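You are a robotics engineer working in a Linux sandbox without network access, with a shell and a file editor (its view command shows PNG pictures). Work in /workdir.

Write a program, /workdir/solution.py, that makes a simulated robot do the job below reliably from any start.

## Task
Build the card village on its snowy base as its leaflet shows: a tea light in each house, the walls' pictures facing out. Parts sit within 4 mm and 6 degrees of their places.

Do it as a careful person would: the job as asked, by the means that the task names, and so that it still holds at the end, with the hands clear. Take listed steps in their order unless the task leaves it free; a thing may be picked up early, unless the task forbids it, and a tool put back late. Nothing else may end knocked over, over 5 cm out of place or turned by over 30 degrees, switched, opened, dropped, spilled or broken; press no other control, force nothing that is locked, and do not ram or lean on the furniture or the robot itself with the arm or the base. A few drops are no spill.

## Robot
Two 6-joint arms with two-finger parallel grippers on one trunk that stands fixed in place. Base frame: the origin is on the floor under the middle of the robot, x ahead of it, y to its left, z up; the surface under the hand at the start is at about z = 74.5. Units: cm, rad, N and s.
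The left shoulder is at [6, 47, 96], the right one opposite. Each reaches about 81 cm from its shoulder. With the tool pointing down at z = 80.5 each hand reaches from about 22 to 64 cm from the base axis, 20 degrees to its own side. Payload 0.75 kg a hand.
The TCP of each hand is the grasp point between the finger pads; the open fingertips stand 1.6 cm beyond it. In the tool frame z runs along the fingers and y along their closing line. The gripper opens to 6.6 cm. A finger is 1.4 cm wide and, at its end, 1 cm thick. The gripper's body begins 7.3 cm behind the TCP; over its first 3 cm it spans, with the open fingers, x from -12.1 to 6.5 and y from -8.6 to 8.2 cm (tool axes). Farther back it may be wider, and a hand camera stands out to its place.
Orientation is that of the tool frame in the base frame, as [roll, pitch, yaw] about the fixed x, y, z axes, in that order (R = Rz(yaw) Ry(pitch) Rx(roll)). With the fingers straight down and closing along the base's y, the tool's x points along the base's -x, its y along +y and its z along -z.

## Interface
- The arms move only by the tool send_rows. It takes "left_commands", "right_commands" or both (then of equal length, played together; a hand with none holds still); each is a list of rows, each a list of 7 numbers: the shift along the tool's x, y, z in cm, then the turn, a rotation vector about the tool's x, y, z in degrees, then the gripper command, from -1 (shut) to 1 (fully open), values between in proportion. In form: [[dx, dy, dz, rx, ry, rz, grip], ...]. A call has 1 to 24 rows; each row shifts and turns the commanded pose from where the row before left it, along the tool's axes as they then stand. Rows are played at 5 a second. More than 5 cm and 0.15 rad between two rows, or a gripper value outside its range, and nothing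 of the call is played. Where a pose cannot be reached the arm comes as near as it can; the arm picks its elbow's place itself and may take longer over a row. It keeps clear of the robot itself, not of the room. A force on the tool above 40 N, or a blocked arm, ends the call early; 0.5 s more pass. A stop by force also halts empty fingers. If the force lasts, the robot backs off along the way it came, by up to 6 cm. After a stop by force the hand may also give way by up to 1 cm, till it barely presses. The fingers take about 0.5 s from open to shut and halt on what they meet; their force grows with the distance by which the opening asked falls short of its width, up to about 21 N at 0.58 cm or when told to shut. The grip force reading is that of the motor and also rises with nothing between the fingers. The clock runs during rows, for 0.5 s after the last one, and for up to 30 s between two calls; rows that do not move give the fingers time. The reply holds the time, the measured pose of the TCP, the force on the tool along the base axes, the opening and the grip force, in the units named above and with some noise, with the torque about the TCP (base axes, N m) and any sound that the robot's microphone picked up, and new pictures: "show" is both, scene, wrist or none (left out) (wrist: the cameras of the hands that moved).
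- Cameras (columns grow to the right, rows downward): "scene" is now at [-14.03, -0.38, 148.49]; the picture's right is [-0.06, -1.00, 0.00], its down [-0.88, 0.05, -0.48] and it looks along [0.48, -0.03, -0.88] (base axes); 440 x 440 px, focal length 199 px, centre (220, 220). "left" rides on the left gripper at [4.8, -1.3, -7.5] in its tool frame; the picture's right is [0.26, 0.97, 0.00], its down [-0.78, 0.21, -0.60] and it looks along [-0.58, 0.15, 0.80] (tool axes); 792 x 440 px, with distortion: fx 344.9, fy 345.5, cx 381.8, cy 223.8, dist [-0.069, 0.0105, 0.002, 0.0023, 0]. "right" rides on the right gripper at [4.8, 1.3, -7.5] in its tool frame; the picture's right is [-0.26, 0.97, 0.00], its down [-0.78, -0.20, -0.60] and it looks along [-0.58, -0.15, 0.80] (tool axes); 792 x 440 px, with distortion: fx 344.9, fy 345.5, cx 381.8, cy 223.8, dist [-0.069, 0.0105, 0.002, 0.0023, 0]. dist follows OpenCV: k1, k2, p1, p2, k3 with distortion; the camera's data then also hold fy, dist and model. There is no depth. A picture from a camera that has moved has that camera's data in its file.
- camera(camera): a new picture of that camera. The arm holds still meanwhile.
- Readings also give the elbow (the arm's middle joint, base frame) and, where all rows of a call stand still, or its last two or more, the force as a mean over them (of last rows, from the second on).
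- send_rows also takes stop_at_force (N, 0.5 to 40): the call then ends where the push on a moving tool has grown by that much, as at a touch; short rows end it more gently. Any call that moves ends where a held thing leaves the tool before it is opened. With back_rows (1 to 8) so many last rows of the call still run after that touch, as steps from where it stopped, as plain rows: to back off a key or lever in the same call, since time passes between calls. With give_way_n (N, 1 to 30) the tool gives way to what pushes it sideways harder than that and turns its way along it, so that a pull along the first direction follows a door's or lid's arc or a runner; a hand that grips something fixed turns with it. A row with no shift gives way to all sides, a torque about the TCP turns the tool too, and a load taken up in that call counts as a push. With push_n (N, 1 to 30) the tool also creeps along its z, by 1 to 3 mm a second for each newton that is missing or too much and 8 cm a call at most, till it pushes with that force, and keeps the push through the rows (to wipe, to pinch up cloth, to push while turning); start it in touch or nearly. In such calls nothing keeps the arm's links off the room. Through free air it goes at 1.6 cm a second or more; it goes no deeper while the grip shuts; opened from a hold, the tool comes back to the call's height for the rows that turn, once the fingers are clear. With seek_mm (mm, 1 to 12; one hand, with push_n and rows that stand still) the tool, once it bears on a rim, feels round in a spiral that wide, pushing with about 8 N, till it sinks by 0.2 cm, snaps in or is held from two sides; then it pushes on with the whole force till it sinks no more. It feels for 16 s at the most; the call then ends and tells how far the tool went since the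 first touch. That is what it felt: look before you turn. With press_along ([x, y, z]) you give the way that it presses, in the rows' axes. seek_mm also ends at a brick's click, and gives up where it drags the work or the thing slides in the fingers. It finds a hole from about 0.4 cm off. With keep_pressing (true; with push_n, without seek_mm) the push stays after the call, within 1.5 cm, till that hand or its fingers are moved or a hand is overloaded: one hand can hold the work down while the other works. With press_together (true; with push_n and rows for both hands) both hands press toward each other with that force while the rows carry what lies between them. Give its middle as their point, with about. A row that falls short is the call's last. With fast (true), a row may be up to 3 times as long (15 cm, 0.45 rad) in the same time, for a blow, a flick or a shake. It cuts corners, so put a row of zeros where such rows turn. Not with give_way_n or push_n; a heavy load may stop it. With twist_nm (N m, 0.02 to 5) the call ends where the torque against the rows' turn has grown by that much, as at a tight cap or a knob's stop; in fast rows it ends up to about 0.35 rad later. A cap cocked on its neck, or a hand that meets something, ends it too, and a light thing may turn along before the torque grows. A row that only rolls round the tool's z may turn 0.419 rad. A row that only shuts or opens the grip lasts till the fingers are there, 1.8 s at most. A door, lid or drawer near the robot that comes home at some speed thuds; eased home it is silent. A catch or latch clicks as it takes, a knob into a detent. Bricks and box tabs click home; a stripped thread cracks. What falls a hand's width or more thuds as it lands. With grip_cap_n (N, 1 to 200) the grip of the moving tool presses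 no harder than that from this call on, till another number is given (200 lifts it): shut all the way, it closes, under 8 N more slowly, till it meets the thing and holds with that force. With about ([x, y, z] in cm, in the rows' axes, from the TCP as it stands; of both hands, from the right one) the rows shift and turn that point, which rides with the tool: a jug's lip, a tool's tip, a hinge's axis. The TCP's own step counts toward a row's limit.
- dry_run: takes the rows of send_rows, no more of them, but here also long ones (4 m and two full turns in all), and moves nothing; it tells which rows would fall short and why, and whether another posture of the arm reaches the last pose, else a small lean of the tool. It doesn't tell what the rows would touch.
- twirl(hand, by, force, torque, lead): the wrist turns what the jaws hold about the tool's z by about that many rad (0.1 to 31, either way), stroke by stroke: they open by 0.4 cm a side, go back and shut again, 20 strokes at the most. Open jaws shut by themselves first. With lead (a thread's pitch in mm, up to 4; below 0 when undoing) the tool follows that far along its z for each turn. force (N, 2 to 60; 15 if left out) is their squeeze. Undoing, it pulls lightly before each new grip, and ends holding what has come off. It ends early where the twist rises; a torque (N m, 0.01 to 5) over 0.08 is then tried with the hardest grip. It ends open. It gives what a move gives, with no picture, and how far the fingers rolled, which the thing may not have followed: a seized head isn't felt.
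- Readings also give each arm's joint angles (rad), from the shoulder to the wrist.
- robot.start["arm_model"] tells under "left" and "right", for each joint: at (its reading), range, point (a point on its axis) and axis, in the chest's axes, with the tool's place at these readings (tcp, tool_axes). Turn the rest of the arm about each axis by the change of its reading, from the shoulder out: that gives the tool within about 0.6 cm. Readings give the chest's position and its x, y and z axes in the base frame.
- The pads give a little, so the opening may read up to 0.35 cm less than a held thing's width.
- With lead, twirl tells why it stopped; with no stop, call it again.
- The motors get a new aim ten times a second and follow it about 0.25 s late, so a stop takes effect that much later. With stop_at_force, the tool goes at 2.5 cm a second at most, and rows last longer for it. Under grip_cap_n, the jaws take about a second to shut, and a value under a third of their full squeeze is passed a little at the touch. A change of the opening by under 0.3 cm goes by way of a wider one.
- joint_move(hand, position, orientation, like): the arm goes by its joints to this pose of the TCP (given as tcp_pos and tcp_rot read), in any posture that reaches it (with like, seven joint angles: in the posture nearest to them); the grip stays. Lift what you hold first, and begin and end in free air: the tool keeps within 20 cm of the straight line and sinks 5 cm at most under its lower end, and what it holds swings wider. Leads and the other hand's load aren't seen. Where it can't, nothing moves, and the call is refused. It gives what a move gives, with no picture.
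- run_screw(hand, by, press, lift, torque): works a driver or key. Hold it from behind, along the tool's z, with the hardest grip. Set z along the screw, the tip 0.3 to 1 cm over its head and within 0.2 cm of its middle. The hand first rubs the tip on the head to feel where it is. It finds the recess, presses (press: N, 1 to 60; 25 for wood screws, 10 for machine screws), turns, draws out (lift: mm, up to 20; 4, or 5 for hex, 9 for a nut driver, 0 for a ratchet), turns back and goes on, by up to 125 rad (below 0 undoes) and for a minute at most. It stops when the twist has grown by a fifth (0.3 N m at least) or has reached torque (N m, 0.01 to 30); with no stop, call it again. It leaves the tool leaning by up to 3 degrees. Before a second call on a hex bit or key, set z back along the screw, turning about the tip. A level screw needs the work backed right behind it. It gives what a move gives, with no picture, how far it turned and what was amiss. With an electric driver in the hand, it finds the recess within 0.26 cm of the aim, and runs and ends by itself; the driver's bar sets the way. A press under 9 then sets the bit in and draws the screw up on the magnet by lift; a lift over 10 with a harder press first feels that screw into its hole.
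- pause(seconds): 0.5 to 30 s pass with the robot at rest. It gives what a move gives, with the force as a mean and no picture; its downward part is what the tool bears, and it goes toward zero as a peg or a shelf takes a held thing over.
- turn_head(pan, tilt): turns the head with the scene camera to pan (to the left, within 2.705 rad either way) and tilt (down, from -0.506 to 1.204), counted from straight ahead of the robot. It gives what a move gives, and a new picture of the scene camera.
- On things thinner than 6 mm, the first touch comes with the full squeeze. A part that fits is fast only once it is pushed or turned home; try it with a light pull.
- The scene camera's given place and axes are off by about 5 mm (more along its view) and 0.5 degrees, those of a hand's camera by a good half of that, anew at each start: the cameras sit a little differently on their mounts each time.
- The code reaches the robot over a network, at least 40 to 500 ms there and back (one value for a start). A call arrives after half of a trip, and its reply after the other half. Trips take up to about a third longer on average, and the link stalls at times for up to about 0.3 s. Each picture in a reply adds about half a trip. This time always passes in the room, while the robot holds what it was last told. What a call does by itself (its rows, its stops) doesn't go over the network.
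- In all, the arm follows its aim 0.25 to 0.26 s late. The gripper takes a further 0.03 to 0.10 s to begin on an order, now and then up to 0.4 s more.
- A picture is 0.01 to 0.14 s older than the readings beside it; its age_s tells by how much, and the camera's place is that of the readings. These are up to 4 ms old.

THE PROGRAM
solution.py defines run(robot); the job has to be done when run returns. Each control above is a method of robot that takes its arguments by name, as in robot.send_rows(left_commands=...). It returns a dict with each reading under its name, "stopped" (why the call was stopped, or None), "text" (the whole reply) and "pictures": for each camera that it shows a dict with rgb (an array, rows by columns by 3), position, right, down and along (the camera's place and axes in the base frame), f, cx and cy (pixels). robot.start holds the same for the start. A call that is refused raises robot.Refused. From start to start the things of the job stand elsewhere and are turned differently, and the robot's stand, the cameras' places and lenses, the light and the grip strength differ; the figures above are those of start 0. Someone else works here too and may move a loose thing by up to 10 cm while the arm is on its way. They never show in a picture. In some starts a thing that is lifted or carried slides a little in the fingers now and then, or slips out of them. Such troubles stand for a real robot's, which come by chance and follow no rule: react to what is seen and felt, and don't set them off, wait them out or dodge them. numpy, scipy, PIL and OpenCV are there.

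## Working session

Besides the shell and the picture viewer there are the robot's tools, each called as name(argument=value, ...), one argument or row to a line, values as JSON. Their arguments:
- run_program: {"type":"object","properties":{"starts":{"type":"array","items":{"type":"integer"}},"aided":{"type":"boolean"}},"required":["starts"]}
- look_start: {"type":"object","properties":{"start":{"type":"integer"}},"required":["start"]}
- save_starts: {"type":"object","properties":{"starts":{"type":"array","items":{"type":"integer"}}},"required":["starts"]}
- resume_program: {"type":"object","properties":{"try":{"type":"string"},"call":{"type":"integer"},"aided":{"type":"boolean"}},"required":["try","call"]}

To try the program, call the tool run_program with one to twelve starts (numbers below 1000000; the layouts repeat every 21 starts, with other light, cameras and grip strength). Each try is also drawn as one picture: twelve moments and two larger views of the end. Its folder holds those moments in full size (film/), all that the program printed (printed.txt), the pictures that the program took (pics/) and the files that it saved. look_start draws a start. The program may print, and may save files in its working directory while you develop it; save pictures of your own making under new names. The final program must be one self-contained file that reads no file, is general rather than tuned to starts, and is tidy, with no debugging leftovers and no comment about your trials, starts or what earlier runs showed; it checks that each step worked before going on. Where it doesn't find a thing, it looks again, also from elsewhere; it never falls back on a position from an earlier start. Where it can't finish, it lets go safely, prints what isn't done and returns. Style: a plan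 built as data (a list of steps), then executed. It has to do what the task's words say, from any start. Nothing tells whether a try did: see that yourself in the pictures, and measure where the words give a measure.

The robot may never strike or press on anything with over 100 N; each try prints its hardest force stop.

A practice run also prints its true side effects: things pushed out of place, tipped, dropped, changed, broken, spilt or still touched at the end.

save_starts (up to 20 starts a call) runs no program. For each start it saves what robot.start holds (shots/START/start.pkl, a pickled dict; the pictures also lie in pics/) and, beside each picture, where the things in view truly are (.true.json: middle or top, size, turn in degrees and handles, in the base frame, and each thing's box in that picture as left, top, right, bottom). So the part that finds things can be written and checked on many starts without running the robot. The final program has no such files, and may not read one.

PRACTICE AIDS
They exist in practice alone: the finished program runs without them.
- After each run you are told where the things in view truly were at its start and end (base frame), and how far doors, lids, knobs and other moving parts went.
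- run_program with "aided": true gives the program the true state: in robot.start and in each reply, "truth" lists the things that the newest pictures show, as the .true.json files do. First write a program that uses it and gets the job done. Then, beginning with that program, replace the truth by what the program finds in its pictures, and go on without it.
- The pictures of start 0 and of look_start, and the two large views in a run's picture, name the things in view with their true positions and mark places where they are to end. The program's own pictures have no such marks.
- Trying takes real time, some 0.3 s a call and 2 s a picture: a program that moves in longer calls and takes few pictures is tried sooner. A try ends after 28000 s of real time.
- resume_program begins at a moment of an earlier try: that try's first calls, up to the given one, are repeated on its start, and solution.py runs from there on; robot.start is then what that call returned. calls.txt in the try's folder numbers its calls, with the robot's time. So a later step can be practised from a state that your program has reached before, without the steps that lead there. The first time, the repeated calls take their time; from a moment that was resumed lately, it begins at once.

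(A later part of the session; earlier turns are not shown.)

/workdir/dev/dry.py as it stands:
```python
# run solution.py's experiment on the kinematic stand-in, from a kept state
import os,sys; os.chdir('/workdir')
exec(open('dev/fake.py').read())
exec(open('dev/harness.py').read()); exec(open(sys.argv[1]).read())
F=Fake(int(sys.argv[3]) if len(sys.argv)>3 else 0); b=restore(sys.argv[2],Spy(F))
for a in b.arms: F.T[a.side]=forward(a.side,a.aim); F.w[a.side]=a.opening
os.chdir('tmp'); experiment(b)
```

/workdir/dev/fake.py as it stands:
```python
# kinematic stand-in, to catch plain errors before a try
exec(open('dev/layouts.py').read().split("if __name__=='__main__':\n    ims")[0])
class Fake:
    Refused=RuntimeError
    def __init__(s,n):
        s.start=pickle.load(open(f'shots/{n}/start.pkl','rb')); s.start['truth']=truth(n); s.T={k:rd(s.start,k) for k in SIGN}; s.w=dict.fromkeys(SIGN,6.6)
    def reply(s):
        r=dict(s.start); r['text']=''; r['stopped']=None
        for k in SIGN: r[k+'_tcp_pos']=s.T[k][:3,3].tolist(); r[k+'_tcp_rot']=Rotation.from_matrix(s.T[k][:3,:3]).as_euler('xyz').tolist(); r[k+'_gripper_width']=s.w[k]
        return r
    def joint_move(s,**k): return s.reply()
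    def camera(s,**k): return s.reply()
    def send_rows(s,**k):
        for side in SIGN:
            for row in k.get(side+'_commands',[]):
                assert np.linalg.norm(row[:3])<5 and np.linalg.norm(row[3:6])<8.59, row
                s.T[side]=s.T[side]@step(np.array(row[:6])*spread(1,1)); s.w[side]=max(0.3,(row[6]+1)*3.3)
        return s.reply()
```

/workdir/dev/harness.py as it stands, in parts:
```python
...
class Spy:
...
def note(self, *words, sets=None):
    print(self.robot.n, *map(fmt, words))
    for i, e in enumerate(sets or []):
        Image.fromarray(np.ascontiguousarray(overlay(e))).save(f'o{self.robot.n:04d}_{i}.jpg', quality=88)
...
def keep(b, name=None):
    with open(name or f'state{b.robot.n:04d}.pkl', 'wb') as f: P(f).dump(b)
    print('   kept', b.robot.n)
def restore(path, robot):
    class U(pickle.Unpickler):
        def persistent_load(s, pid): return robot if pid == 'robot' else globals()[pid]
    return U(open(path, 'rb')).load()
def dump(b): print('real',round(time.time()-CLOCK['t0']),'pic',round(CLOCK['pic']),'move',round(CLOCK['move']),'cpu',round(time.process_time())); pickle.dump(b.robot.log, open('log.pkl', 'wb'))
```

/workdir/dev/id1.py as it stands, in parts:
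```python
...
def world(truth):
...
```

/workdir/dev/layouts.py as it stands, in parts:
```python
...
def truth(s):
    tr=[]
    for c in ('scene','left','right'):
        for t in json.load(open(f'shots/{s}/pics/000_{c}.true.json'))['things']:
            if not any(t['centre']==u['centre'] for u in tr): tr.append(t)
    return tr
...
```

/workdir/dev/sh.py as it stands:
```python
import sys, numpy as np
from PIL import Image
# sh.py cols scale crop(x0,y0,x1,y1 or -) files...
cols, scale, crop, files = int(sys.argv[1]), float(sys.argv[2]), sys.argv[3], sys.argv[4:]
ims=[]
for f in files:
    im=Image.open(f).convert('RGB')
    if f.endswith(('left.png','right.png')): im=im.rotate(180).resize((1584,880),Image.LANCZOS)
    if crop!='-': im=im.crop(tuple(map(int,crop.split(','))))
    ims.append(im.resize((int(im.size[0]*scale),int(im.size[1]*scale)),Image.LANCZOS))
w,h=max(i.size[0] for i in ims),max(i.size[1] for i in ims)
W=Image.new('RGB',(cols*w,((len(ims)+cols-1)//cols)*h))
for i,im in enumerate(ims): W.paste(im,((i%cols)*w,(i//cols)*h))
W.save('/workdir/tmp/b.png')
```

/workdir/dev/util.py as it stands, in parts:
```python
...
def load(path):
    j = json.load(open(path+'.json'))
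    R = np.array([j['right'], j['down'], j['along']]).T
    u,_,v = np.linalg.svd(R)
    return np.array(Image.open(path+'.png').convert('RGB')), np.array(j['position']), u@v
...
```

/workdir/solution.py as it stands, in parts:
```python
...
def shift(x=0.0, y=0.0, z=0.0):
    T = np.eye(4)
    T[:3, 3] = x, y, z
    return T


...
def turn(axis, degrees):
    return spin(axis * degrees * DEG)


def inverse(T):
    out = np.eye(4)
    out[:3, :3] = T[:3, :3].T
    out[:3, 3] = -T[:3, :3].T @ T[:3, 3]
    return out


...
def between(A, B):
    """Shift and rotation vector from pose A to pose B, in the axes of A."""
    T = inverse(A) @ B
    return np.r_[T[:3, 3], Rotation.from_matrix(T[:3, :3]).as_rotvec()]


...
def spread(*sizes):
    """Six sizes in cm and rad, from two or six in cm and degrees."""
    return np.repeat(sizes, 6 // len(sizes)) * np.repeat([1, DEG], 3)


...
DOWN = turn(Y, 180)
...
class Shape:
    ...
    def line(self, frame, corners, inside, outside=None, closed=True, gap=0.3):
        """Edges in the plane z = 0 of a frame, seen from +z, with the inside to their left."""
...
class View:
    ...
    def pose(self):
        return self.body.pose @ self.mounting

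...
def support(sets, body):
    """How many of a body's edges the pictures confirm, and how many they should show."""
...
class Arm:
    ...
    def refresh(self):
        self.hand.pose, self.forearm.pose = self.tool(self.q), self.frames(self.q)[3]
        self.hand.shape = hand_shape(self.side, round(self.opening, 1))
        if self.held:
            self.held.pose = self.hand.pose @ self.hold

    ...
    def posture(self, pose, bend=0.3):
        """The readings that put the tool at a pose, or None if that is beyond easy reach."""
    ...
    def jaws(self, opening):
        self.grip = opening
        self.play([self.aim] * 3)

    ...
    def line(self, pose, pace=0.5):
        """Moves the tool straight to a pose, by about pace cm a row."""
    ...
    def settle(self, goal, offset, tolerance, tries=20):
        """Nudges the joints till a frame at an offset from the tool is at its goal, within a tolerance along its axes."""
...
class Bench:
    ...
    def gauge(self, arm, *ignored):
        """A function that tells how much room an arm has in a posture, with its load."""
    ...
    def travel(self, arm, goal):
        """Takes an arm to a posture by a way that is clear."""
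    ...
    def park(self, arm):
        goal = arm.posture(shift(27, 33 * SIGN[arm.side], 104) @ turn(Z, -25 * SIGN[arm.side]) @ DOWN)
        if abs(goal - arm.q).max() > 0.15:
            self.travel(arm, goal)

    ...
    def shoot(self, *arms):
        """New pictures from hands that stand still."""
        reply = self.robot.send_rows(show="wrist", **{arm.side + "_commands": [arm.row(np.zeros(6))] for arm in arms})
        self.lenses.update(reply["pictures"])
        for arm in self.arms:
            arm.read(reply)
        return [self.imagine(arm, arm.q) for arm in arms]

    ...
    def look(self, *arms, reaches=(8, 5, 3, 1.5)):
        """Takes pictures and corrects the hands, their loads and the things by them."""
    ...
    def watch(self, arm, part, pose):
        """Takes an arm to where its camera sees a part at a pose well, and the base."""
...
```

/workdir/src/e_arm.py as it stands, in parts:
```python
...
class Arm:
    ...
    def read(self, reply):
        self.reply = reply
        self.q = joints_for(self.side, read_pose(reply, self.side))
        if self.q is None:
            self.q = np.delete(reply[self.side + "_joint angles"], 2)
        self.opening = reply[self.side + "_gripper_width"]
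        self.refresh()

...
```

resume_program(
  try="011_start0",
  call=55,
)

```text
start 0: the program ran to its end; ended at 269 s after 18 calls; force stops 0; side effects: village blue front is still touched; picture: runs/013_start0/film.png
truly, at the start (base frame, cm): village base middle [36.4, -2.8, 75.4], turned -81.0 degrees; battery tea light middle [64.0, 9.4, 76.3], turned 20.0 degrees; snowy roof middle [41.1, 21.0, 77.5], turned -87.0 degrees; door wall middle [49.8, -6.3, 79.6], turned -90.0 degrees; gable wall middle [56.1, 0.0, 79.6], turned -90.0 degrees; window wall middle [50.0, 18.9, 78.0], turned -90.0 degrees; window wall middle [49.7, -23.1, 78.0], turned -90.0 degrees; battery tea light middle [32.0, -27.8, 76.3], turned -111.0 degrees; snowy roof middle [40.5, -25.5, 77.5], turned -95.0 degrees; door wall middle [56.2, 16.8, 80.6], turned -90.0 degrees; gable wall middle [56.0, -16.8, 80.6], turned -90.0 degrees; window wall middle [56.0, -8.4, 79.0], turned -90.0 degrees; window wall middle [49.9, 2.1, 79.0], turned -90.0 degrees; short fir half middle [50.0, 10.5, 78.5], turned -90.0 degrees; tall fir half middle [56.1, 8.4, 79.7], turned -90.0 degrees; short fir half middle [49.8, -14.7, 78.5], turned -90.0 degrees
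truly, at the end (base frame, cm): village base middle [36.4, -2.8, 75.4], turned -81.0 degrees; battery tea light middle [64.0, 9.4, 76.3], turned 20.0 degrees; snowy roof middle [41.1, 21.0, 77.5], turned -87.0 degrees; door wall middle [49.8, -6.3, 79.6], turned -90.0 degrees; gable wall middle [56.0, 0.0, 79.6], turned -90.0 degrees; window wall middle [49.9, 18.9, 78.0], turned -90.0 degrees; window wall middle [49.7, -23.1, 78.0], turned -90.0 degrees; battery tea light middle [32.0, -27.8, 76.3], turned -111.0 degrees; snowy roof middle [40.5, -25.5, 77.5], turned -95.0 degrees; door wall middle [35.4, -7.9, 81.4], turned -81.0 degrees; gable wall middle [56.0, -16.7, 80.6], turned -90.0 degrees; window wall middle [56.0, -8.3, 79.0], turned -90.0 degrees; window wall middle [49.8, 2.1, 79.0], turned -90.0 degrees; short fir half middle [49.9, 10.5, 78.5], turned -90.0 degrees; short fir half middle [49.8, -14.7, 78.5], turned -90.0 degrees; tall fir half middle [55.9, -25.1, 79.7], turned -90.0 degrees
59 pre [108.00 149.00] [-0.21 0.57 -0.17 0.27 0.05 -0.07]
60 line [-0.21 -0.09 -0.10 0.38 -0.66 -0.38]
61 settle True 1 [-0.01 0.05 -0.09 0.05 -0.26 -0.32]
62 shut 0.23 20.60 [0.03 0.05 -0.08 0.05 -0.26 -0.32] [3.20 -0.90 0.50]
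63 lift 0.23 [-0.04 -0.17 2.05 -0.23 0.51 -0.46] [-0.30 -0.50 -3.60]
64 lifted [94.00 111.00] [-0.02 0.02 0.09 0.19 -0.36 -0.23]
goal posture [ 1.03  0.78  1.19  0.28  0.68 -0.57]
70 hover [84.00 109.00] [137.00 162.00] [-0.11 0.01 0.11 0.19 -0.04 -0.15] [0.03 0.03 0.03 0.20 0.24 0.17] [-0.09 -0.10 2.72 0.19 0.82 -0.29]
71 hover [83.00 109.00] [136.00 161.00] [-0.11 0.01 0.11 0.24 -0.06 -0.19] [0.03 0.03 0.03 0.20 0.24 0.18] [-0.08 -0.10 2.72 0.24 0.82 -0.33]
72 low [0.07 0.02 1.04 0.44 0.06 -0.28]
73 low [79.00 109.00] [129.00 162.00] [-0.10 0.01 0.12 0.18 -0.01 -0.17] [0.03 0.03 0.03 0.21 0.26 0.18] [-0.00 -0.01 0.86 0.31 0.18 -0.27]
   kept 73
real 86 pic 18 move 58 cpu 7
```

```bash
cd /workdir && ls runs/013_start0/pics && python dev/sh.py 2 0.6 - runs/013_start0/o0073_0.jpg runs/013_start0/o0073_1.jpg $(ls runs/013_start0/pics/*right.png | head -1) $(ls runs/013_start0/pics/*right.png | tail -1)
```

```text
087_left.json
087_left.png
093_left.json
093_left.png
100_left.json
100_left.png
100_right.json
100_right.png
101_left.json
101_left.png
101_right.json
101_right.png
103_left.json
103_left.png
103_right.json
103_right.png
```

View /workdir/tmp/b.png

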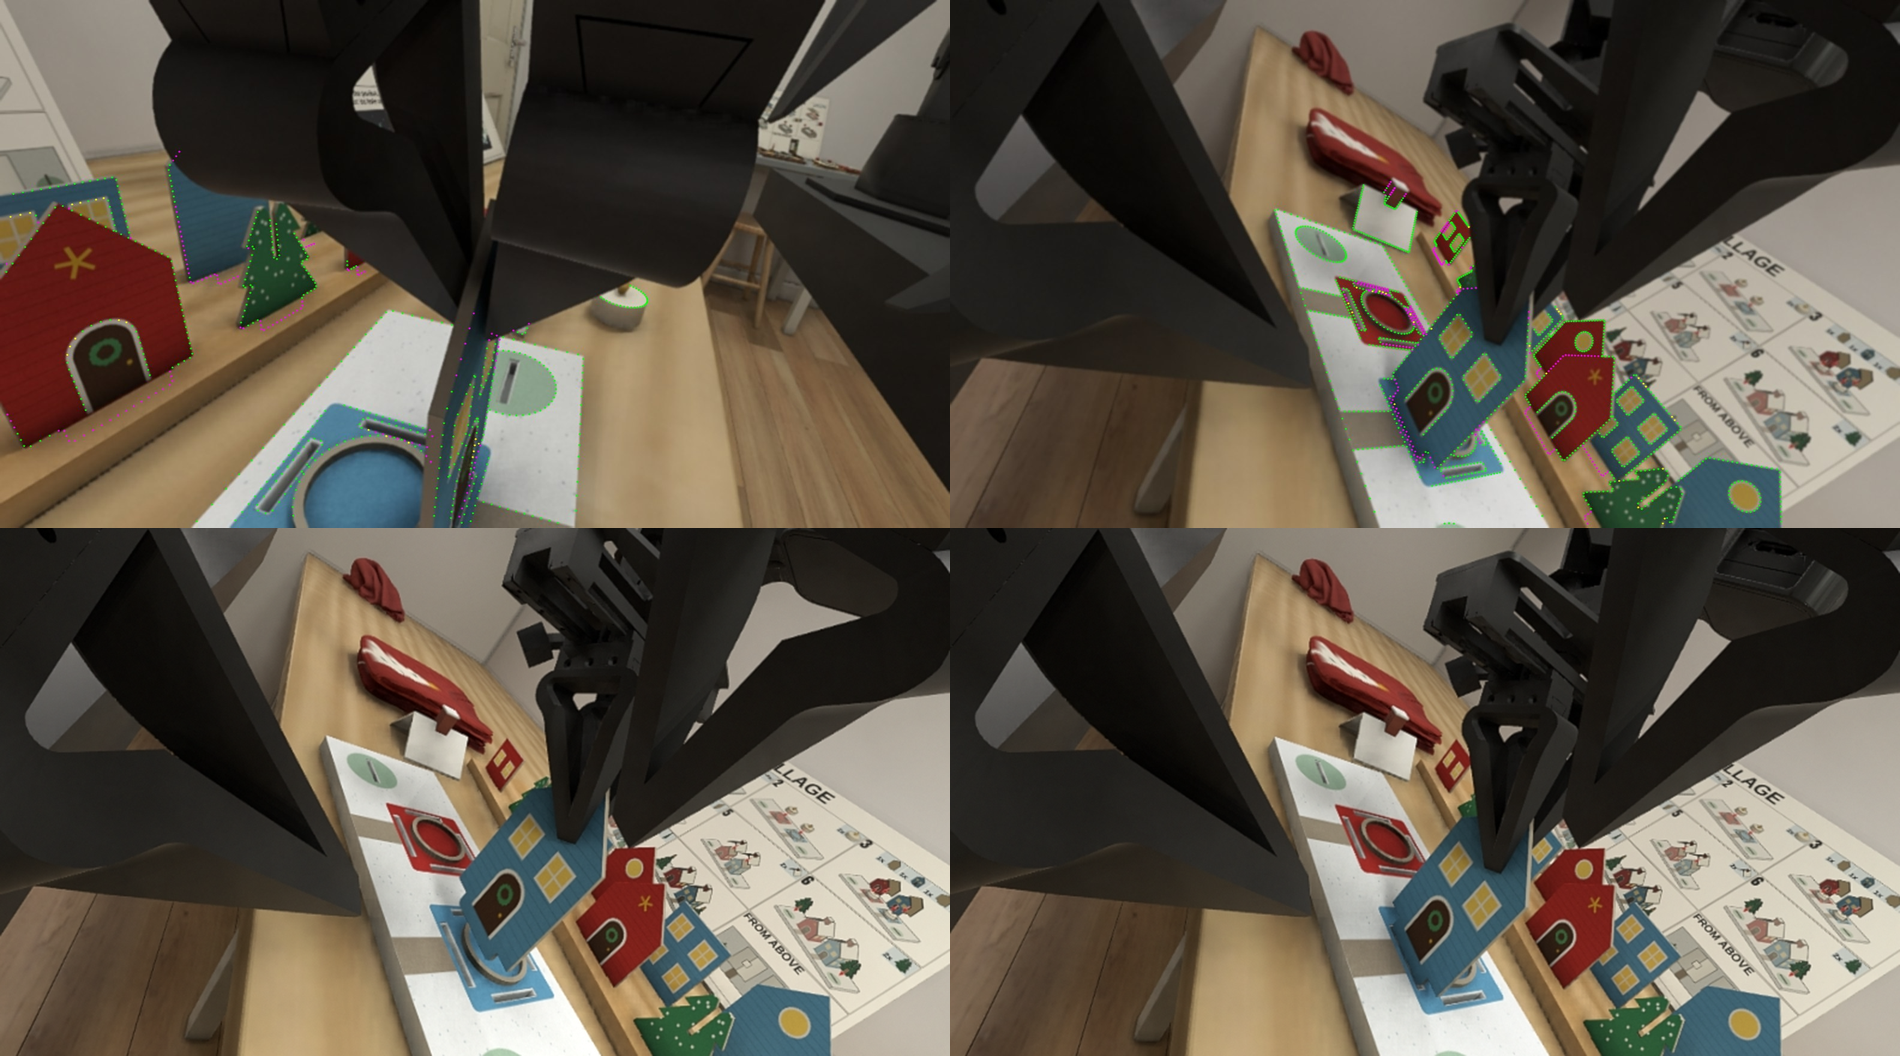

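```bash
cd /workdir && python dev/sh.py 1 4 700,530,1020,820 runs/013_start0/pics/100_right.png
cat > dev/e10.py <<'EOF'

def tw(A,B): return between(A,B)/spread(1,1)
def experiment(b):
    L,R=b.arms; c=b.parts[6]; off=shift(4.9,1.2-2.95); base0=b.base.pose
    def see(tag):
        b.base.doubt=0.1
        sets,cov=b.look(L,R); b.note(tag,'card',tw(b.base.pose@off,c.pose),'hold',tw(hold0,L.hold),'base',tw(base0,b.base.pose)[[0,1,5]],'F',L.reply['left_force'],sets=sets)
    hold0=L.hold
    for dx,dy in ((0,0),(0,0.15),(0.18,0),(0,-0.3)):
        goal=b.base.pose@off
        L.line(goal@shift(dx,dy,1.2)@inverse(L.hold),0.25)
        n=b.robot.n; ok=L.settle(goal@shift(dx,dy,1.1),L.hold,(0.06,0.05,0.15,1,0.7,0.7)); b.note('settle',dx,dy,ok,b.robot.n-n,tw(goal,c.pose))
        for z in (0.5,-0.1,-0.4):
            L.line(goal@shift(dx,dy,z)@inverse(L.hold),0.2); b.note('down',z,tw(goal,c.pose),L.reply['left_force'],(L.aim-L.q)*1000)
        see('in')
    keep(b)
def run(robot):
    robot=Spy(robot,73); b=restore('/workdir/runs/013_start0/state0073.pkl',robot)
    try: experiment(b)
    finally: dump(b)
EOF
cat src/*.py dev/harness.py dev/e10.py > solution.py
```

```text
(no output)
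```

View /workdir/tmp/b.png

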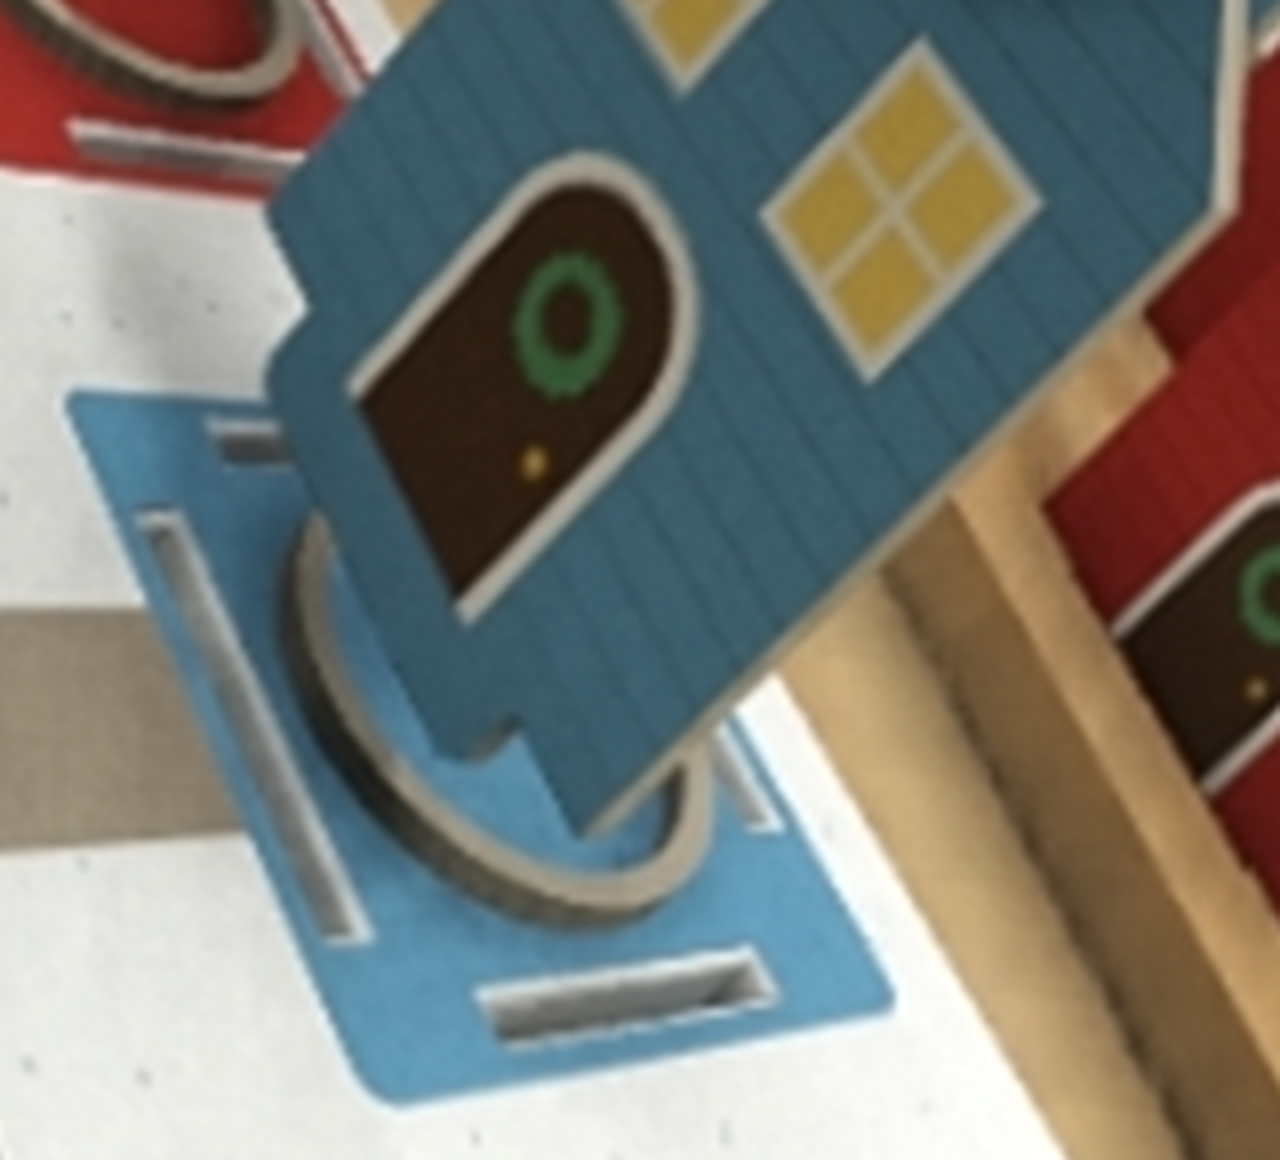

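resume_program(
  try="013_start0",
  call=73,
)

```text
start 0: the program ran to its end; ended at 310 s after 36 calls; force stops 0; side effects: village blue front is still touched; picture: runs/014_start0/film.png
truly, at the start (base frame, cm): village base middle [36.4, -2.8, 75.4], turned -81.0 degrees; battery tea light middle [64.0, 9.4, 76.3], turned 20.0 degrees; snowy roof middle [41.1, 21.0, 77.5], turned -87.0 degrees; door wall middle [49.8, -6.3, 79.6], turned -90.0 degrees; gable wall middle [56.1, 0.0, 79.6], turned -90.0 degrees; window wall middle [50.0, 18.9, 78.0], turned -90.0 degrees; window wall middle [49.7, -23.1, 78.0], turned -90.0 degrees; battery tea light middle [32.0, -27.8, 76.3], turned -111.0 degrees; snowy roof middle [40.5, -25.5, 77.5], turned -95.0 degrees; door wall middle [56.2, 16.8, 80.6], turned -90.0 degrees; gable wall middle [56.0, -16.8, 80.6], turned -90.0 degrees; window wall middle [56.0, -8.4, 79.0], turned -90.0 degrees; window wall middle [49.9, 2.1, 79.0], turned -90.0 degrees; short fir half middle [50.0, 10.5, 78.5], turned -90.0 degrees; tall fir half middle [56.1, 8.4, 79.7], turned -90.0 degrees; short fir half middle [49.8, -14.7, 78.5], turned -90.0 degrees
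truly, at the end (base frame, cm): village base middle [36.5, -2.8, 75.4], turned -81.0 degrees; snowy roof middle [41.1, 21.0, 77.5], turned -87.0 degrees; door wall middle [49.8, -6.3, 79.6], turned -90.0 degrees; gable wall middle [56.0, 0.1, 79.6], turned -90.0 degrees; window wall middle [49.8, 18.9, 78.0], turned -90.0 degrees; window wall middle [49.7, -23.1, 78.0], turned -90.0 degrees; battery tea light middle [32.0, -27.8, 76.3], turned -111.0 degrees; snowy roof middle [40.5, -25.5, 77.5], turned -95.0 degrees; door wall middle [35.5, -8.0, 80.6], turned -81.0 degrees; gable wall middle [55.9, -16.7, 80.6], turned -90.0 degrees; window wall middle [56.0, -8.3, 79.0], turned -90.0 degrees; window wall middle [49.8, 2.1, 79.0], turned -90.0 degrees; short fir half middle [49.8, 10.5, 78.5], turned -90.0 degrees; short fir half middle [49.7, -14.7, 78.5], turned -90.0 degrees; tall fir half middle [55.9, -25.1, 79.7], turned -90.0 degrees; card holder middle [52.9, -3.1, 75.2], turned -90.0 degrees
77 settle 0 0 True 3 [-0.01 -0.04 1.10 -0.37 0.08 0.34]
78 down 0.50 [0.07 0.01 0.35 -0.09 0.01 0.12] [-0.10 1.90 2.40] [5.26 -9.19 -1.53 3.69 -6.46 -9.27]
79 down -0.10 [0.10 0.03 -0.01 0.06 -0.05 0.04] [-0.70 2.60 6.60] [4.64 -5.39 -0.51 6.88 -9.22 -10.57]
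80 down -0.40 [0.22 0.06 -0.02 0.19 -0.24 -0.33] [0.30 0.60 7.60] [-0.76 -3.03 4.35 4.85 -14.11 -3.32]
81 in card [0.06 0.01 -0.03 -0.08 0.02 -0.21] hold [-0.16 -0.04 -0.02 -0.29 0.32 0.13] base [0.01 0.03 -0.02] F [-0.80 1.60 8.60]
87 settle 0 0.15 True 5 [-0.01 0.19 1.11 0.04 0.15 0.08]
88 down 0.50 [0.08 0.07 0.62 -0.18 -0.26 0.07] [0.90 -2.00 3.00] [-6.01 -3.02 -7.39 -0.74 -4.26 -4.84]
89 down -0.10 [0.24 0.16 0.60 0.10 -0.67 -0.03] [-1.40 1.00 9.80] [-5.17 5.75 -5.66 -7.87 -6.51 -4.45]
90 down -0.40 [0.34 0.15 0.56 0.14 -0.79 -0.18] [-4.90 5.90 11.40] [-5.61 7.99 -1.25 -8.47 -11.31 -1.99]
91 in card [0.08 0.04 0.56 -0.32 1.03 -0.03] hold [-0.46 -0.11 -0.01 -0.76 2.13 0.32] base [-0.04 0.06 0.01] F [-3.30 6.00 10.80]
93 settle 0.18 0 True 1 [0.16 -0.02 1.11 0.02 0.03 -0.18]
94 down 0.50 [-0.03 -0.08 0.21 0.08 0.37 -0.32] [-2.20 4.70 1.90] [4.34 -6.47 -11.60 6.43 -5.71 -1.25]
95 down -0.10 [0.16 -0.01 -0.01 0.07 0.20 -0.20] [-7.70 12.70 5.70] [-1.59 -5.34 -13.12 10.03 -13.78 -7.50]
96 down -0.40 [0.28 0.02 0.03 0.00 -0.22 -0.24] [-0.70 3.90 8.60] [-2.71 -0.27 -1.07 2.33 -13.93 -1.80]
97 in card [0.07 0.02 0.02 0.01 0.96 -0.30] hold [-0.65 -0.09 0.02 -0.67 3.32 0.25] base [-0.02 0.08 0.06] F [-1.60 3.30 9.40]
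105 settle 0 -0.30 True 7 [0.02 -0.30 1.01 0.17 0.15 -0.22]
106 down 0.50 [-0.06 -0.13 0.53 0.25 -0.14 0.14] [-0.50 -1.70 3.20] [-4.45 -2.81 -11.39 7.09 0.58 -6.19]
107 down -0.10 [0.01 -0.11 0.04 0.27 -0.28 -0.24] [-3.70 4.60 1.50] [5.99 -2.91 -20.10 0.03 -2.49 5.99]
108 down -0.40 [0.09 -0.07 -0.05 0.37 -0.28 -0.11] [-2.60 6.80 5.00] [6.71 -1.25 -15.48 0.01 -6.57 6.49]
109 in card [0.06 -0.00 -0.03 0.77 -0.17 -0.18] hold [-0.67 -0.02 0.02 -0.26 3.39 0.13] base [-0.03 0.09 0.03] F [-2.70 6.40 5.40]
   kept 109
real 148 pic 15 move 60 cpu 4
```

```bash
cd /workdir && cat > dev/e11.py <<'EOF'

def tw(A,B): return between(A,B)/spread(1,1)
def experiment(b):
    L,R=b.arms; c=b.parts[6]; off=shift(4.9,1.2-2.95); b.rack.doubt=0.15
    L.jaws(1.8); L.held=None; c.seat=(b.base,off)
    L.line(L.hand.pose@shift(z=-4.5))
    sets,cov=b.look(L,R); b.note('left',support(sets,c),tw(b.base.pose@off,c.pose),sets=sets)
    b.park(R); L.trim=np.eye(4); L.refresh()
    c=b.parts[8]; rack0=b.rack.pose
    pin=shift(0,0,6.5)@turn(Y,-45)@shift(z=0.9)
    g=pin@DOWN; gl=pin@turn(X,12)@DOWN
    print(L.posture(c.pose@gl),b.gauge(L,c)(L.posture(c.pose@gl)))
    b.travel(L,L.posture(c.pose@gl@shift(z=-4)))
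    sets,cov=b.look(L); b.note('pre',support(sets,c),sets=sets)
    b.watch(R,c,c.pose)
    L.line(c.pose@gl); ok=L.settle(c.pose@gl,np.eye(4),(0.2,0.1,0.2,1,2,1)); b.note('settle',ok,tw(L.hand.pose,c.pose@gl))
    keep(b); home=c.pose
    L.jaws(0); b.note('shut',L.opening,L.reply['left_grip_force'],tw(L.hand.pose,c.pose@gl),L.reply['left_force'])
    b.shoot(L,R); T=L.hand.pose
    for h in (0.5,1.2,2.5):
        L.line(shift(z=h)@T); b.note('lift',h,L.opening,tw(T,L.hand.pose),L.reply['left_force']); b.shoot(R)
    L.held,L.hold=c,inverse(g); c.seat=None; L.refresh()
    sets,cov=b.look(L,R); b.note('lifted',support(sets,c),tw(inverse(g),L.hold),tw(rack0,b.rack.pose),sets=sets)
    keep(b)
def run(robot):
    robot=Spy(robot,109); b=restore('/workdir/runs/014_start0/state0109.pkl',robot)
    try: experiment(b)
    finally: dump(b)
EOF
python dev/dry.py dev/e11.py runs/014_start0/state0109.pkl 2>&1 | tail -20; cat src/*.py dev/harness.py dev/e11.py > solution.py
```

```text
3 left [2.00 233.00] [-0.00 -0.00 -0.00 0.03 -0.00 0.00]
[ 0.63  0.97  1.    0.8   0.62 -1.4 ] 1.0792598724365234
9 pre [0.00 72.00]
20 settle True [0.07 0.09 -0.04 -0.11 -0.08 -0.07]
   kept 20
21 shut 0.30 0.00 [0.07 0.09 -0.04 -0.11 -0.08 -0.07] [0.00 -0.60 -0.90]
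23 lift 0.50 0.30 [-2.68 0.97 -2.00 -1.53 -1.77 1.19] [0.00 -0.60 -0.90]
25 lift 1.20 0.30 [-1.15 0.31 -1.05 -0.18 -0.15 0.15] [0.00 -0.60 -0.90]
27 lift 2.50 0.30 [-4.20 1.29 -3.50 -1.66 -1.91 1.27] [0.00 -0.60 -0.90]
29 lifted [0.00 147.00] [-0.00 0.00 -0.00 -0.00 0.00 0.00] [-0.03 0.03 0.00 -0.00 0.00 0.06]
   kept 29
```

resume_program(
  try="014_start0",
  call=109,
)

```text
start 0: the program ran to its end; ended at 361 s after 22 calls; force stops 0; side effects: village red back is still touched; picture: runs/015_start0/film.png
truly, at the start (base frame, cm): village base middle [36.4, -2.8, 75.4], turned -81.0 degrees; battery tea light middle [64.0, 9.4, 76.3], turned 20.0 degrees; snowy roof middle [41.1, 21.0, 77.5], turned -87.0 degrees; door wall middle [49.8, -6.3, 79.6], turned -90.0 degrees; gable wall middle [56.1, 0.0, 79.6], turned -90.0 degrees; window wall middle [50.0, 18.9, 78.0], turned -90.0 degrees; window wall middle [49.7, -23.1, 78.0], turned -90.0 degrees; battery tea light middle [32.0, -27.8, 76.3], turned -111.0 degrees; snowy roof middle [40.5, -25.5, 77.5], turned -95.0 degrees; door wall middle [56.2, 16.8, 80.6], turned -90.0 degrees; gable wall middle [56.0, -16.8, 80.6], turned -90.0 degrees; window wall middle [56.0, -8.4, 79.0], turned -90.0 degrees; window wall middle [49.9, 2.1, 79.0], turned -90.0 degrees; short fir half middle [50.0, 10.5, 78.5], turned -90.0 degrees; tall fir half middle [56.1, 8.4, 79.7], turned -90.0 degrees; short fir half middle [49.8, -14.7, 78.5], turned -90.0 degrees
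truly, at the end (base frame, cm): village base middle [36.4, -2.5, 75.4], turned -81.0 degrees; battery tea light middle [64.0, 9.4, 76.3], turned 20.0 degrees; snowy roof middle [41.1, 21.0, 77.5], turned -87.0 degrees; door wall middle [49.6, -6.3, 79.7], turned -88.0 degrees; gable wall middle [55.8, 0.1, 80.6], turned -86.0 degrees; window wall middle [49.4, 18.9, 78.1], turned -88.0 degrees; window wall middle [50.4, -23.1, 78.1], turned -88.0 degrees; battery tea light middle [32.0, -27.8, 76.3], turned -111.0 degrees; snowy roof middle [40.5, -25.5, 77.5], turned -95.0 degrees; door wall middle [35.4, -7.6, 80.6], turned -81.0 degrees; gable wall middle [55.8, -16.5, 81.3], turned -88.0 degrees; window wall middle [55.9, -8.1, 79.7], turned -88.0 degrees; window wall middle [49.5, 2.1, 79.1], turned -88.0 degrees; short fir half middle [49.5, 10.5, 78.7], turned -88.0 degrees; tall fir half middle [55.6, 8.7, 80.4], turned -88.0 degrees; short fir half middle [50.0, -14.6, 78.6], turned -88.0 degrees
112 left [252.00 315.00] [-0.01 -0.01 -0.03 0.06 -0.04 -0.01]
[ 0.63  0.96  1.01  0.81  0.61 -1.42] 1.115614652633667
118 pre [82.00 88.00]
122 settle True [-0.02 0.01 -0.01 -0.04 -0.31 -0.40]
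   kept 122
123 shut 0.49 21.00 [0.14 0.15 -0.06 -0.20 -0.22 -0.55] [-6.50 6.80 4.00]
125 lift 0.50 0.41 [-0.11 -0.40 -0.06 0.75 0.67 0.54] [3.30 -3.00 -5.40]
127 lift 1.20 0.38 [-0.21 -0.45 -0.15 0.78 0.90 0.63] [8.20 -5.80 -7.00]
129 lift 2.50 0.28 [-0.61 -0.51 -0.83 1.42 1.60 0.88] [3.20 -0.70 -8.00]
131 lifted [109.00 141.00] [0.04 -0.05 -0.05 -0.35 -0.42 -2.73] [-0.10 0.02 0.01 0.00 0.02 0.08]
   kept 131
real 130 pic 23 move 49 cpu 5
```

```bash
cd /workdir && ls runs/015_start0/pics; python dev/sh.py 2 0.6 - runs/015_start0/o0112_1.jpg $(ls runs/015_start0/pics/*right.png | tail -5)
```

```text
144_left.json
144_left.png
144_right.json
144_right.png
147_left.json
147_left.png
147_right.json
147_right.png
154_left.json
154_left.png
161_left.json
161_left.png
161_right.json
161_right.png
163_right.json
163_right.png
165_right.json
165_right.png
167_right.json
167_right.png
168_left.json
168_left.png
168_right.json
168_right.png
```

View /workdir/tmp/b.png

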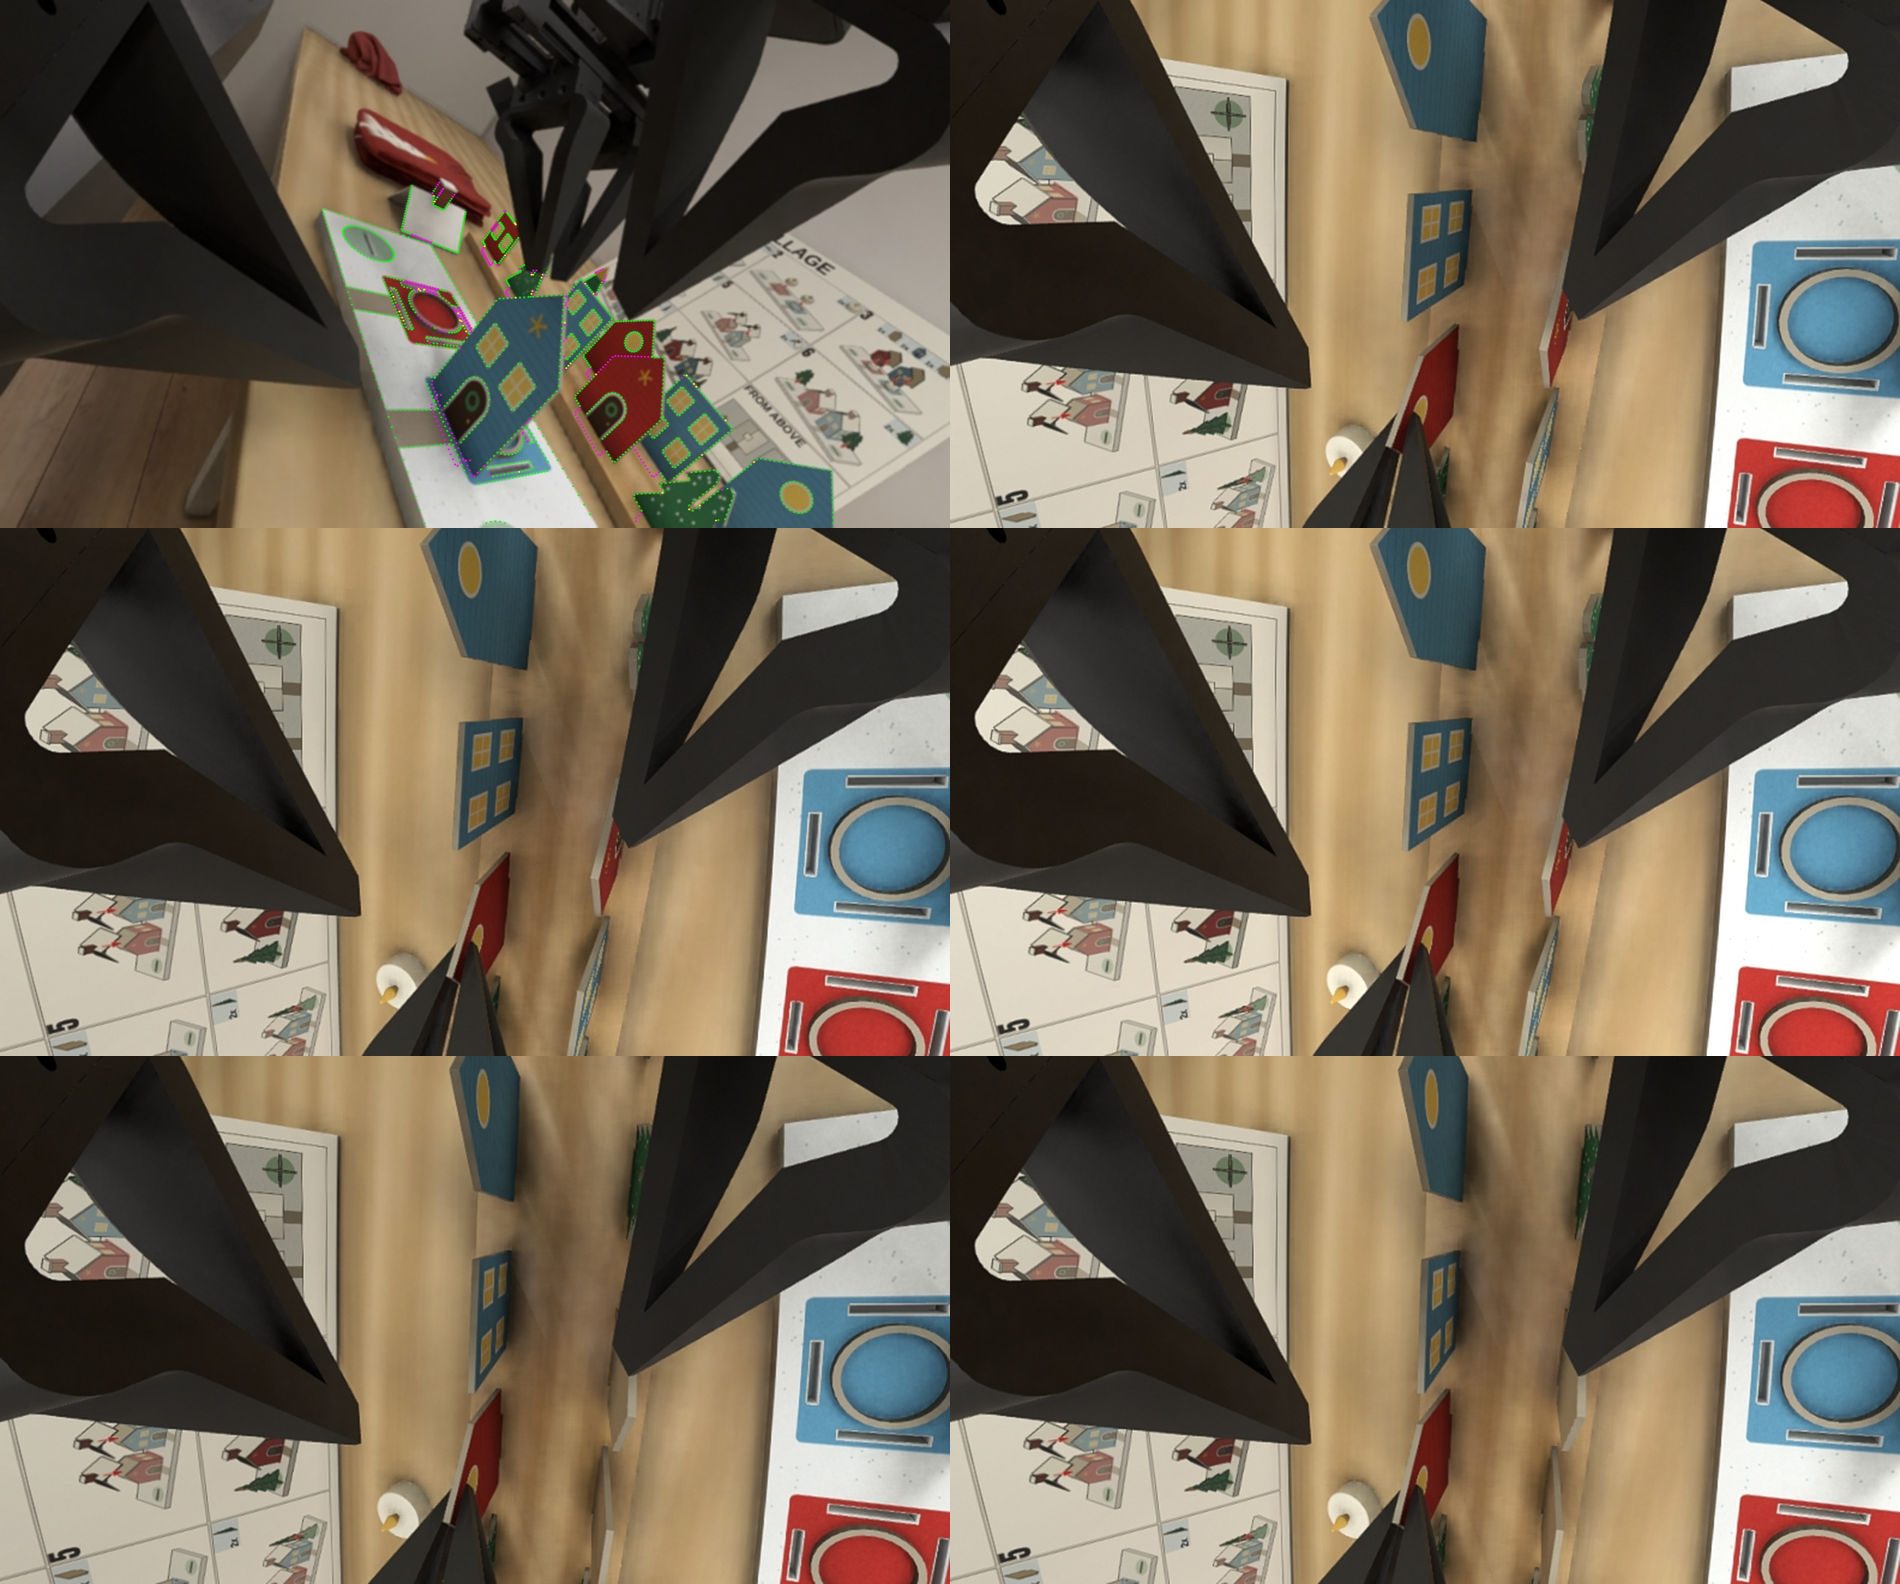

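```bash
cd /workdir && python - <<'EOF'
exec(open('dev/layouts.py').read().split("if __name__=='__main__':\n    ims")[0])
for s in range(20):
    tr=truth(s); base,rack,cards=world(tr)
    f=lambda n:[(round(t['centre'][0]),round(t['centre'][1]),round(min(np.hypot(t['centre'][0]-6,abs(t['centre'][1])-47),99))) for t in tr if t['name']==n]
    print(s,'rack',rack.pose[:2,3].round(0),'base',base.pose[:2,3].round(0),round(np.degrees(np.arctan2(base.pose[1,0],base.pose[0,0]))),'L',f('battery tea light'),'R',f('snowy roof'),'gable',cards[8].pose[:2,3].round(0))
L=pickle.load(open('runs/015_start0/log.pkl','rb'))
for n,name,kw,r in L[:3]: print(n,name,r['left_gripper_width'],r['left_tcp_pos'],r['left_force'],np.round(kw.get('left_commands'),2))
EOF
```

```text
0 rack [53. -3.] base [36. -3.] -81 L [(64, 9, 69), (32, -28, 32)] R [(41, 21, 44), (40, -26, 41)] gable [56. -0.]
1 rack [55.  3.] base [37.  4.] -87 L [(34, 27, 35), (66, -13, 69)] R [(42, 26, 42), (37, -22, 39)] gable [58.  6.]
2 rack [ 56. -14.] base [ 34. -14.] -90 L [(28, 11, 43), (46, -15, 51)] R [(37, 10, 49), (67, -23, 66)] gable [ 59. -11.]
3 rack [ 56. -12.] base [ 37. -12.] -96 L [(33, 10, 46), (31, -36, 28)] R [(42, 11, 51), (42, -35, 38)] gable [60. -9.]
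4 rack [56. -1.] base [41. -2.] 97 L [(29, 19, 36), (30, -36, 26)] R [(37, 20, 41), (42, -25, 42)] gable [59.  3.]
5 rack [55. -7.] base [38. -9.] 94 L [(27, 18, 36), (39, -32, 36)] R [(41, 14, 49), (70, -22, 69)] gable [58. -4.]
6 rack [53. -1.] base [38.  1.] -100 L [(29, 23, 34), (33, -30, 32)] R [(66, 14, 68), (42, -24, 42)] gable [56.  2.]
7 rack [54.  4.] base [34.  1.] -83 L [(31, 24, 34), (37, -25, 38)] R [(40, 26, 40), (72, -21, 71)] gable [57.  8.]
8 rack [54. -1.] base [40. -3.] 89 L [(29, 15, 40), (29, -12, 42)] R [(40, 20, 44), (40, -26, 40)] gable [57.  3.]
9 rack [54.  1.] base [39.  2.] -85 L [(28, 25, 31), (30, -24, 33)] R [(39, 26, 39), (42, -21, 45)] gable [57.  4.]
10 rack [55. -7.] base [35. -9.] -96 L [(37, 15, 45), (34, -35, 30)] R [(66, 11, 70), (43, -32, 40)] gable [58. -4.]
11 rack [54.  4.] base [38.  2.] -83 L [(31, 28, 31), (64, -24, 62)] R [(40, 26, 40), (35, -22, 38)] gable [57.  8.]
12 rack [52. -0.] base [36. -4.] -101 L [(27, 21, 34), (70, -22, 68)] R [(39, 20, 42), (34, -28, 34)] gable [55.  3.]
13 rack [ 57. -12.] base [ 34. -13.] -88 L [(45, -16, 50), (32, -37, 28)] R [(42, 10, 52), (46, -37, 41)] gable [60. -8.]
14 rack [54.  4.] base [34. 10.] -87 L [(32, 31, 30), (45, -1, 60)] R [(42, 31, 39), (41, -16, 46)] gable [58.  7.]
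15 rack [55.  5.] base [36.  8.] -91 L [(33, 32, 31), (29, -14, 41)] R [(41, 31, 39), (42, -15, 48)] gable [58.  8.]
16 rack [55.  3.] base [33.  5.] -90 L [(37, 26, 37), (31, -20, 37)] R [(67, 18, 67), (42, -18, 47)] gable [58.  6.]
17 rack [55.  8.] base [34.  5.] -91 L [(30, 30, 29), (45, 11, 53)] R [(42, 28, 41), (66, -14, 68)] gable [58. 11.]
18 rack [54.  6.] base [35.  9.] -93 L [(30, 31, 29), (38, -14, 47)] R [(42, 31, 39), (66, -7, 72)] gable [57.  9.]
19 rack [55. -2.] base [36. -3.] -88 L [(27, 30, 27), (32, -24, 35)] R [(37, 21, 40), (43, -27, 42)] gable [58.  1.]
110 send_rows 1.84 [34.95, -8.59, 83.77] [-2.1, 5.8, 0.8] [[ 0.    0.    0.    0.    0.    0.   -0.45]
 [ 0.    0.    0.    0.    0.    0.   -0.45]
 [ 0.    0.    0.    0.    0.    0.   -0.45]]
111 send_rows 1.84 [34.39, -6.18, 87.59] [4.8, -9.3, -1.7] [[-0.52  0.55 -1.67 -0.45 -0.51  0.05 -0.45]
 [ 0.01  0.04 -0.46 -0.01  0.03 -0.02 -0.45]
 [-0.01  0.01 -0.45 -0.01  0.    0.   -0.45]
 [-0.01  0.01 -0.45 -0.01  0.    0.   -0.45]
 [-0.01  0.01 -0.45 -0.01  0.    0.   -0.45]
 [-0.01  0.01 -0.45 -0.01  0.    0.   -0.45]
 [-0.01  0.01 -0.45 -0.01  0.    0.   -0.45]
 [-0.01  0.01 -0.45 -0.01  0.    0.   -0.45]
 [-0.01  0.02 -0.45 -0.02  0.01  0.03 -0.45]
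 [-0.    0.02 -0.45 -0.04  0.03  0.06 -0.45]]
112 send_rows 1.84 [34.4, -6.14, 87.6] [4.7, -9.0, -3.3] [[ 0.    0.    0.    0.    0.    0.   -0.45]]
```

```bash
cd /workdir && python - <<'EOF'
import numpy as np, cv2, glob
from PIL import Image
a=np.array(Image.open('runs/013_start0/pics/100_right.png').rotate(180)).astype(float)
fs=sorted(glob.glob('runs/014_start0/pics/*right.png'))+['runs/015_start0/pics/147_right.png']
g=lambda x:cv2.cvtColor(x.astype(np.uint8),cv2.COLOR_RGB2GRAY).astype(np.float32)
for f in fs:
    b=np.array(Image.open(f).rotate(180)).astype(float); out=[]
    for name,(x0,y0,x1,y1) in dict(base=(262,165,335,235),jumper=(290,20,380,140),leaf=(600,230,780,380),rackcard=(540,385,690,438)).items():
        r=cv2.matchTemplate(g(b)[y0-8:min(y1+8,440),x0-8:x1+8],g(a)[y0:y1-6,x0:x1],cv2.TM_CCOEFF_NORMED); r=cv2.resize(r,None,fx=10,fy=10,interpolation=cv2.INTER_CUBIC)
        j,i=np.unravel_index(r.argmax(),r.shape); out.append((name,round((i+.5)/10-8.5,1),round((j+.5)/10-8.5,1)))
    print(f[-25:],out)
EOF
```

```text
start0/pics/104_right.png [('base', np.float64(0.3), np.float64(1.3)), ('jumper', np.float64(0.4), np.float64(0.6)), ('leaf', np.float64(2.1), np.float64(0.2)), ('rackcard', np.float64(1.7), np.float64(1.2))]
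start0/pics/113_right.png [('base', np.float64(-0.8), np.float64(2.3)), ('jumper', np.float64(-0.4), np.float64(1.3)), ('leaf', np.float64(1.7), np.float64(0.8)), ('rackcard', np.float64(1.6), np.float64(2.4))]
start0/pics/124_right.png [('base', np.float64(-1.8), np.float64(2.6)), ('jumper', np.float64(-1.5), np.float64(1.6)), ('leaf', np.float64(1.2), np.float64(0.8)), ('rackcard', np.float64(1.4), np.float64(3.1))]
start0/pics/130_right.png [('base', np.float64(-2.2), np.float64(2.6)), ('jumper', np.float64(-1.7), np.float64(1.6)), ('leaf', np.float64(1.2), np.float64(0.7)), ('rackcard', np.float64(1.3), np.float64(3.1))]
start0/pics/143_right.png [('base', np.float64(-2.7), np.float64(2.4)), ('jumper', np.float64(-2.3), np.float64(1.2)), ('leaf', np.float64(0.8), np.float64(0.2)), ('rackcard', np.float64(1.2), np.float64(2.6))]
start0/pics/147_right.png [('base', np.float64(-3.2), np.float64(0.6)), ('jumper', np.float64(-2.3), np.float64(1.2)), ('leaf', np.float64(0.8), np.float64(-0.1)), ('rackcard', np.float64(1.2), np.float64(2.4))]
```

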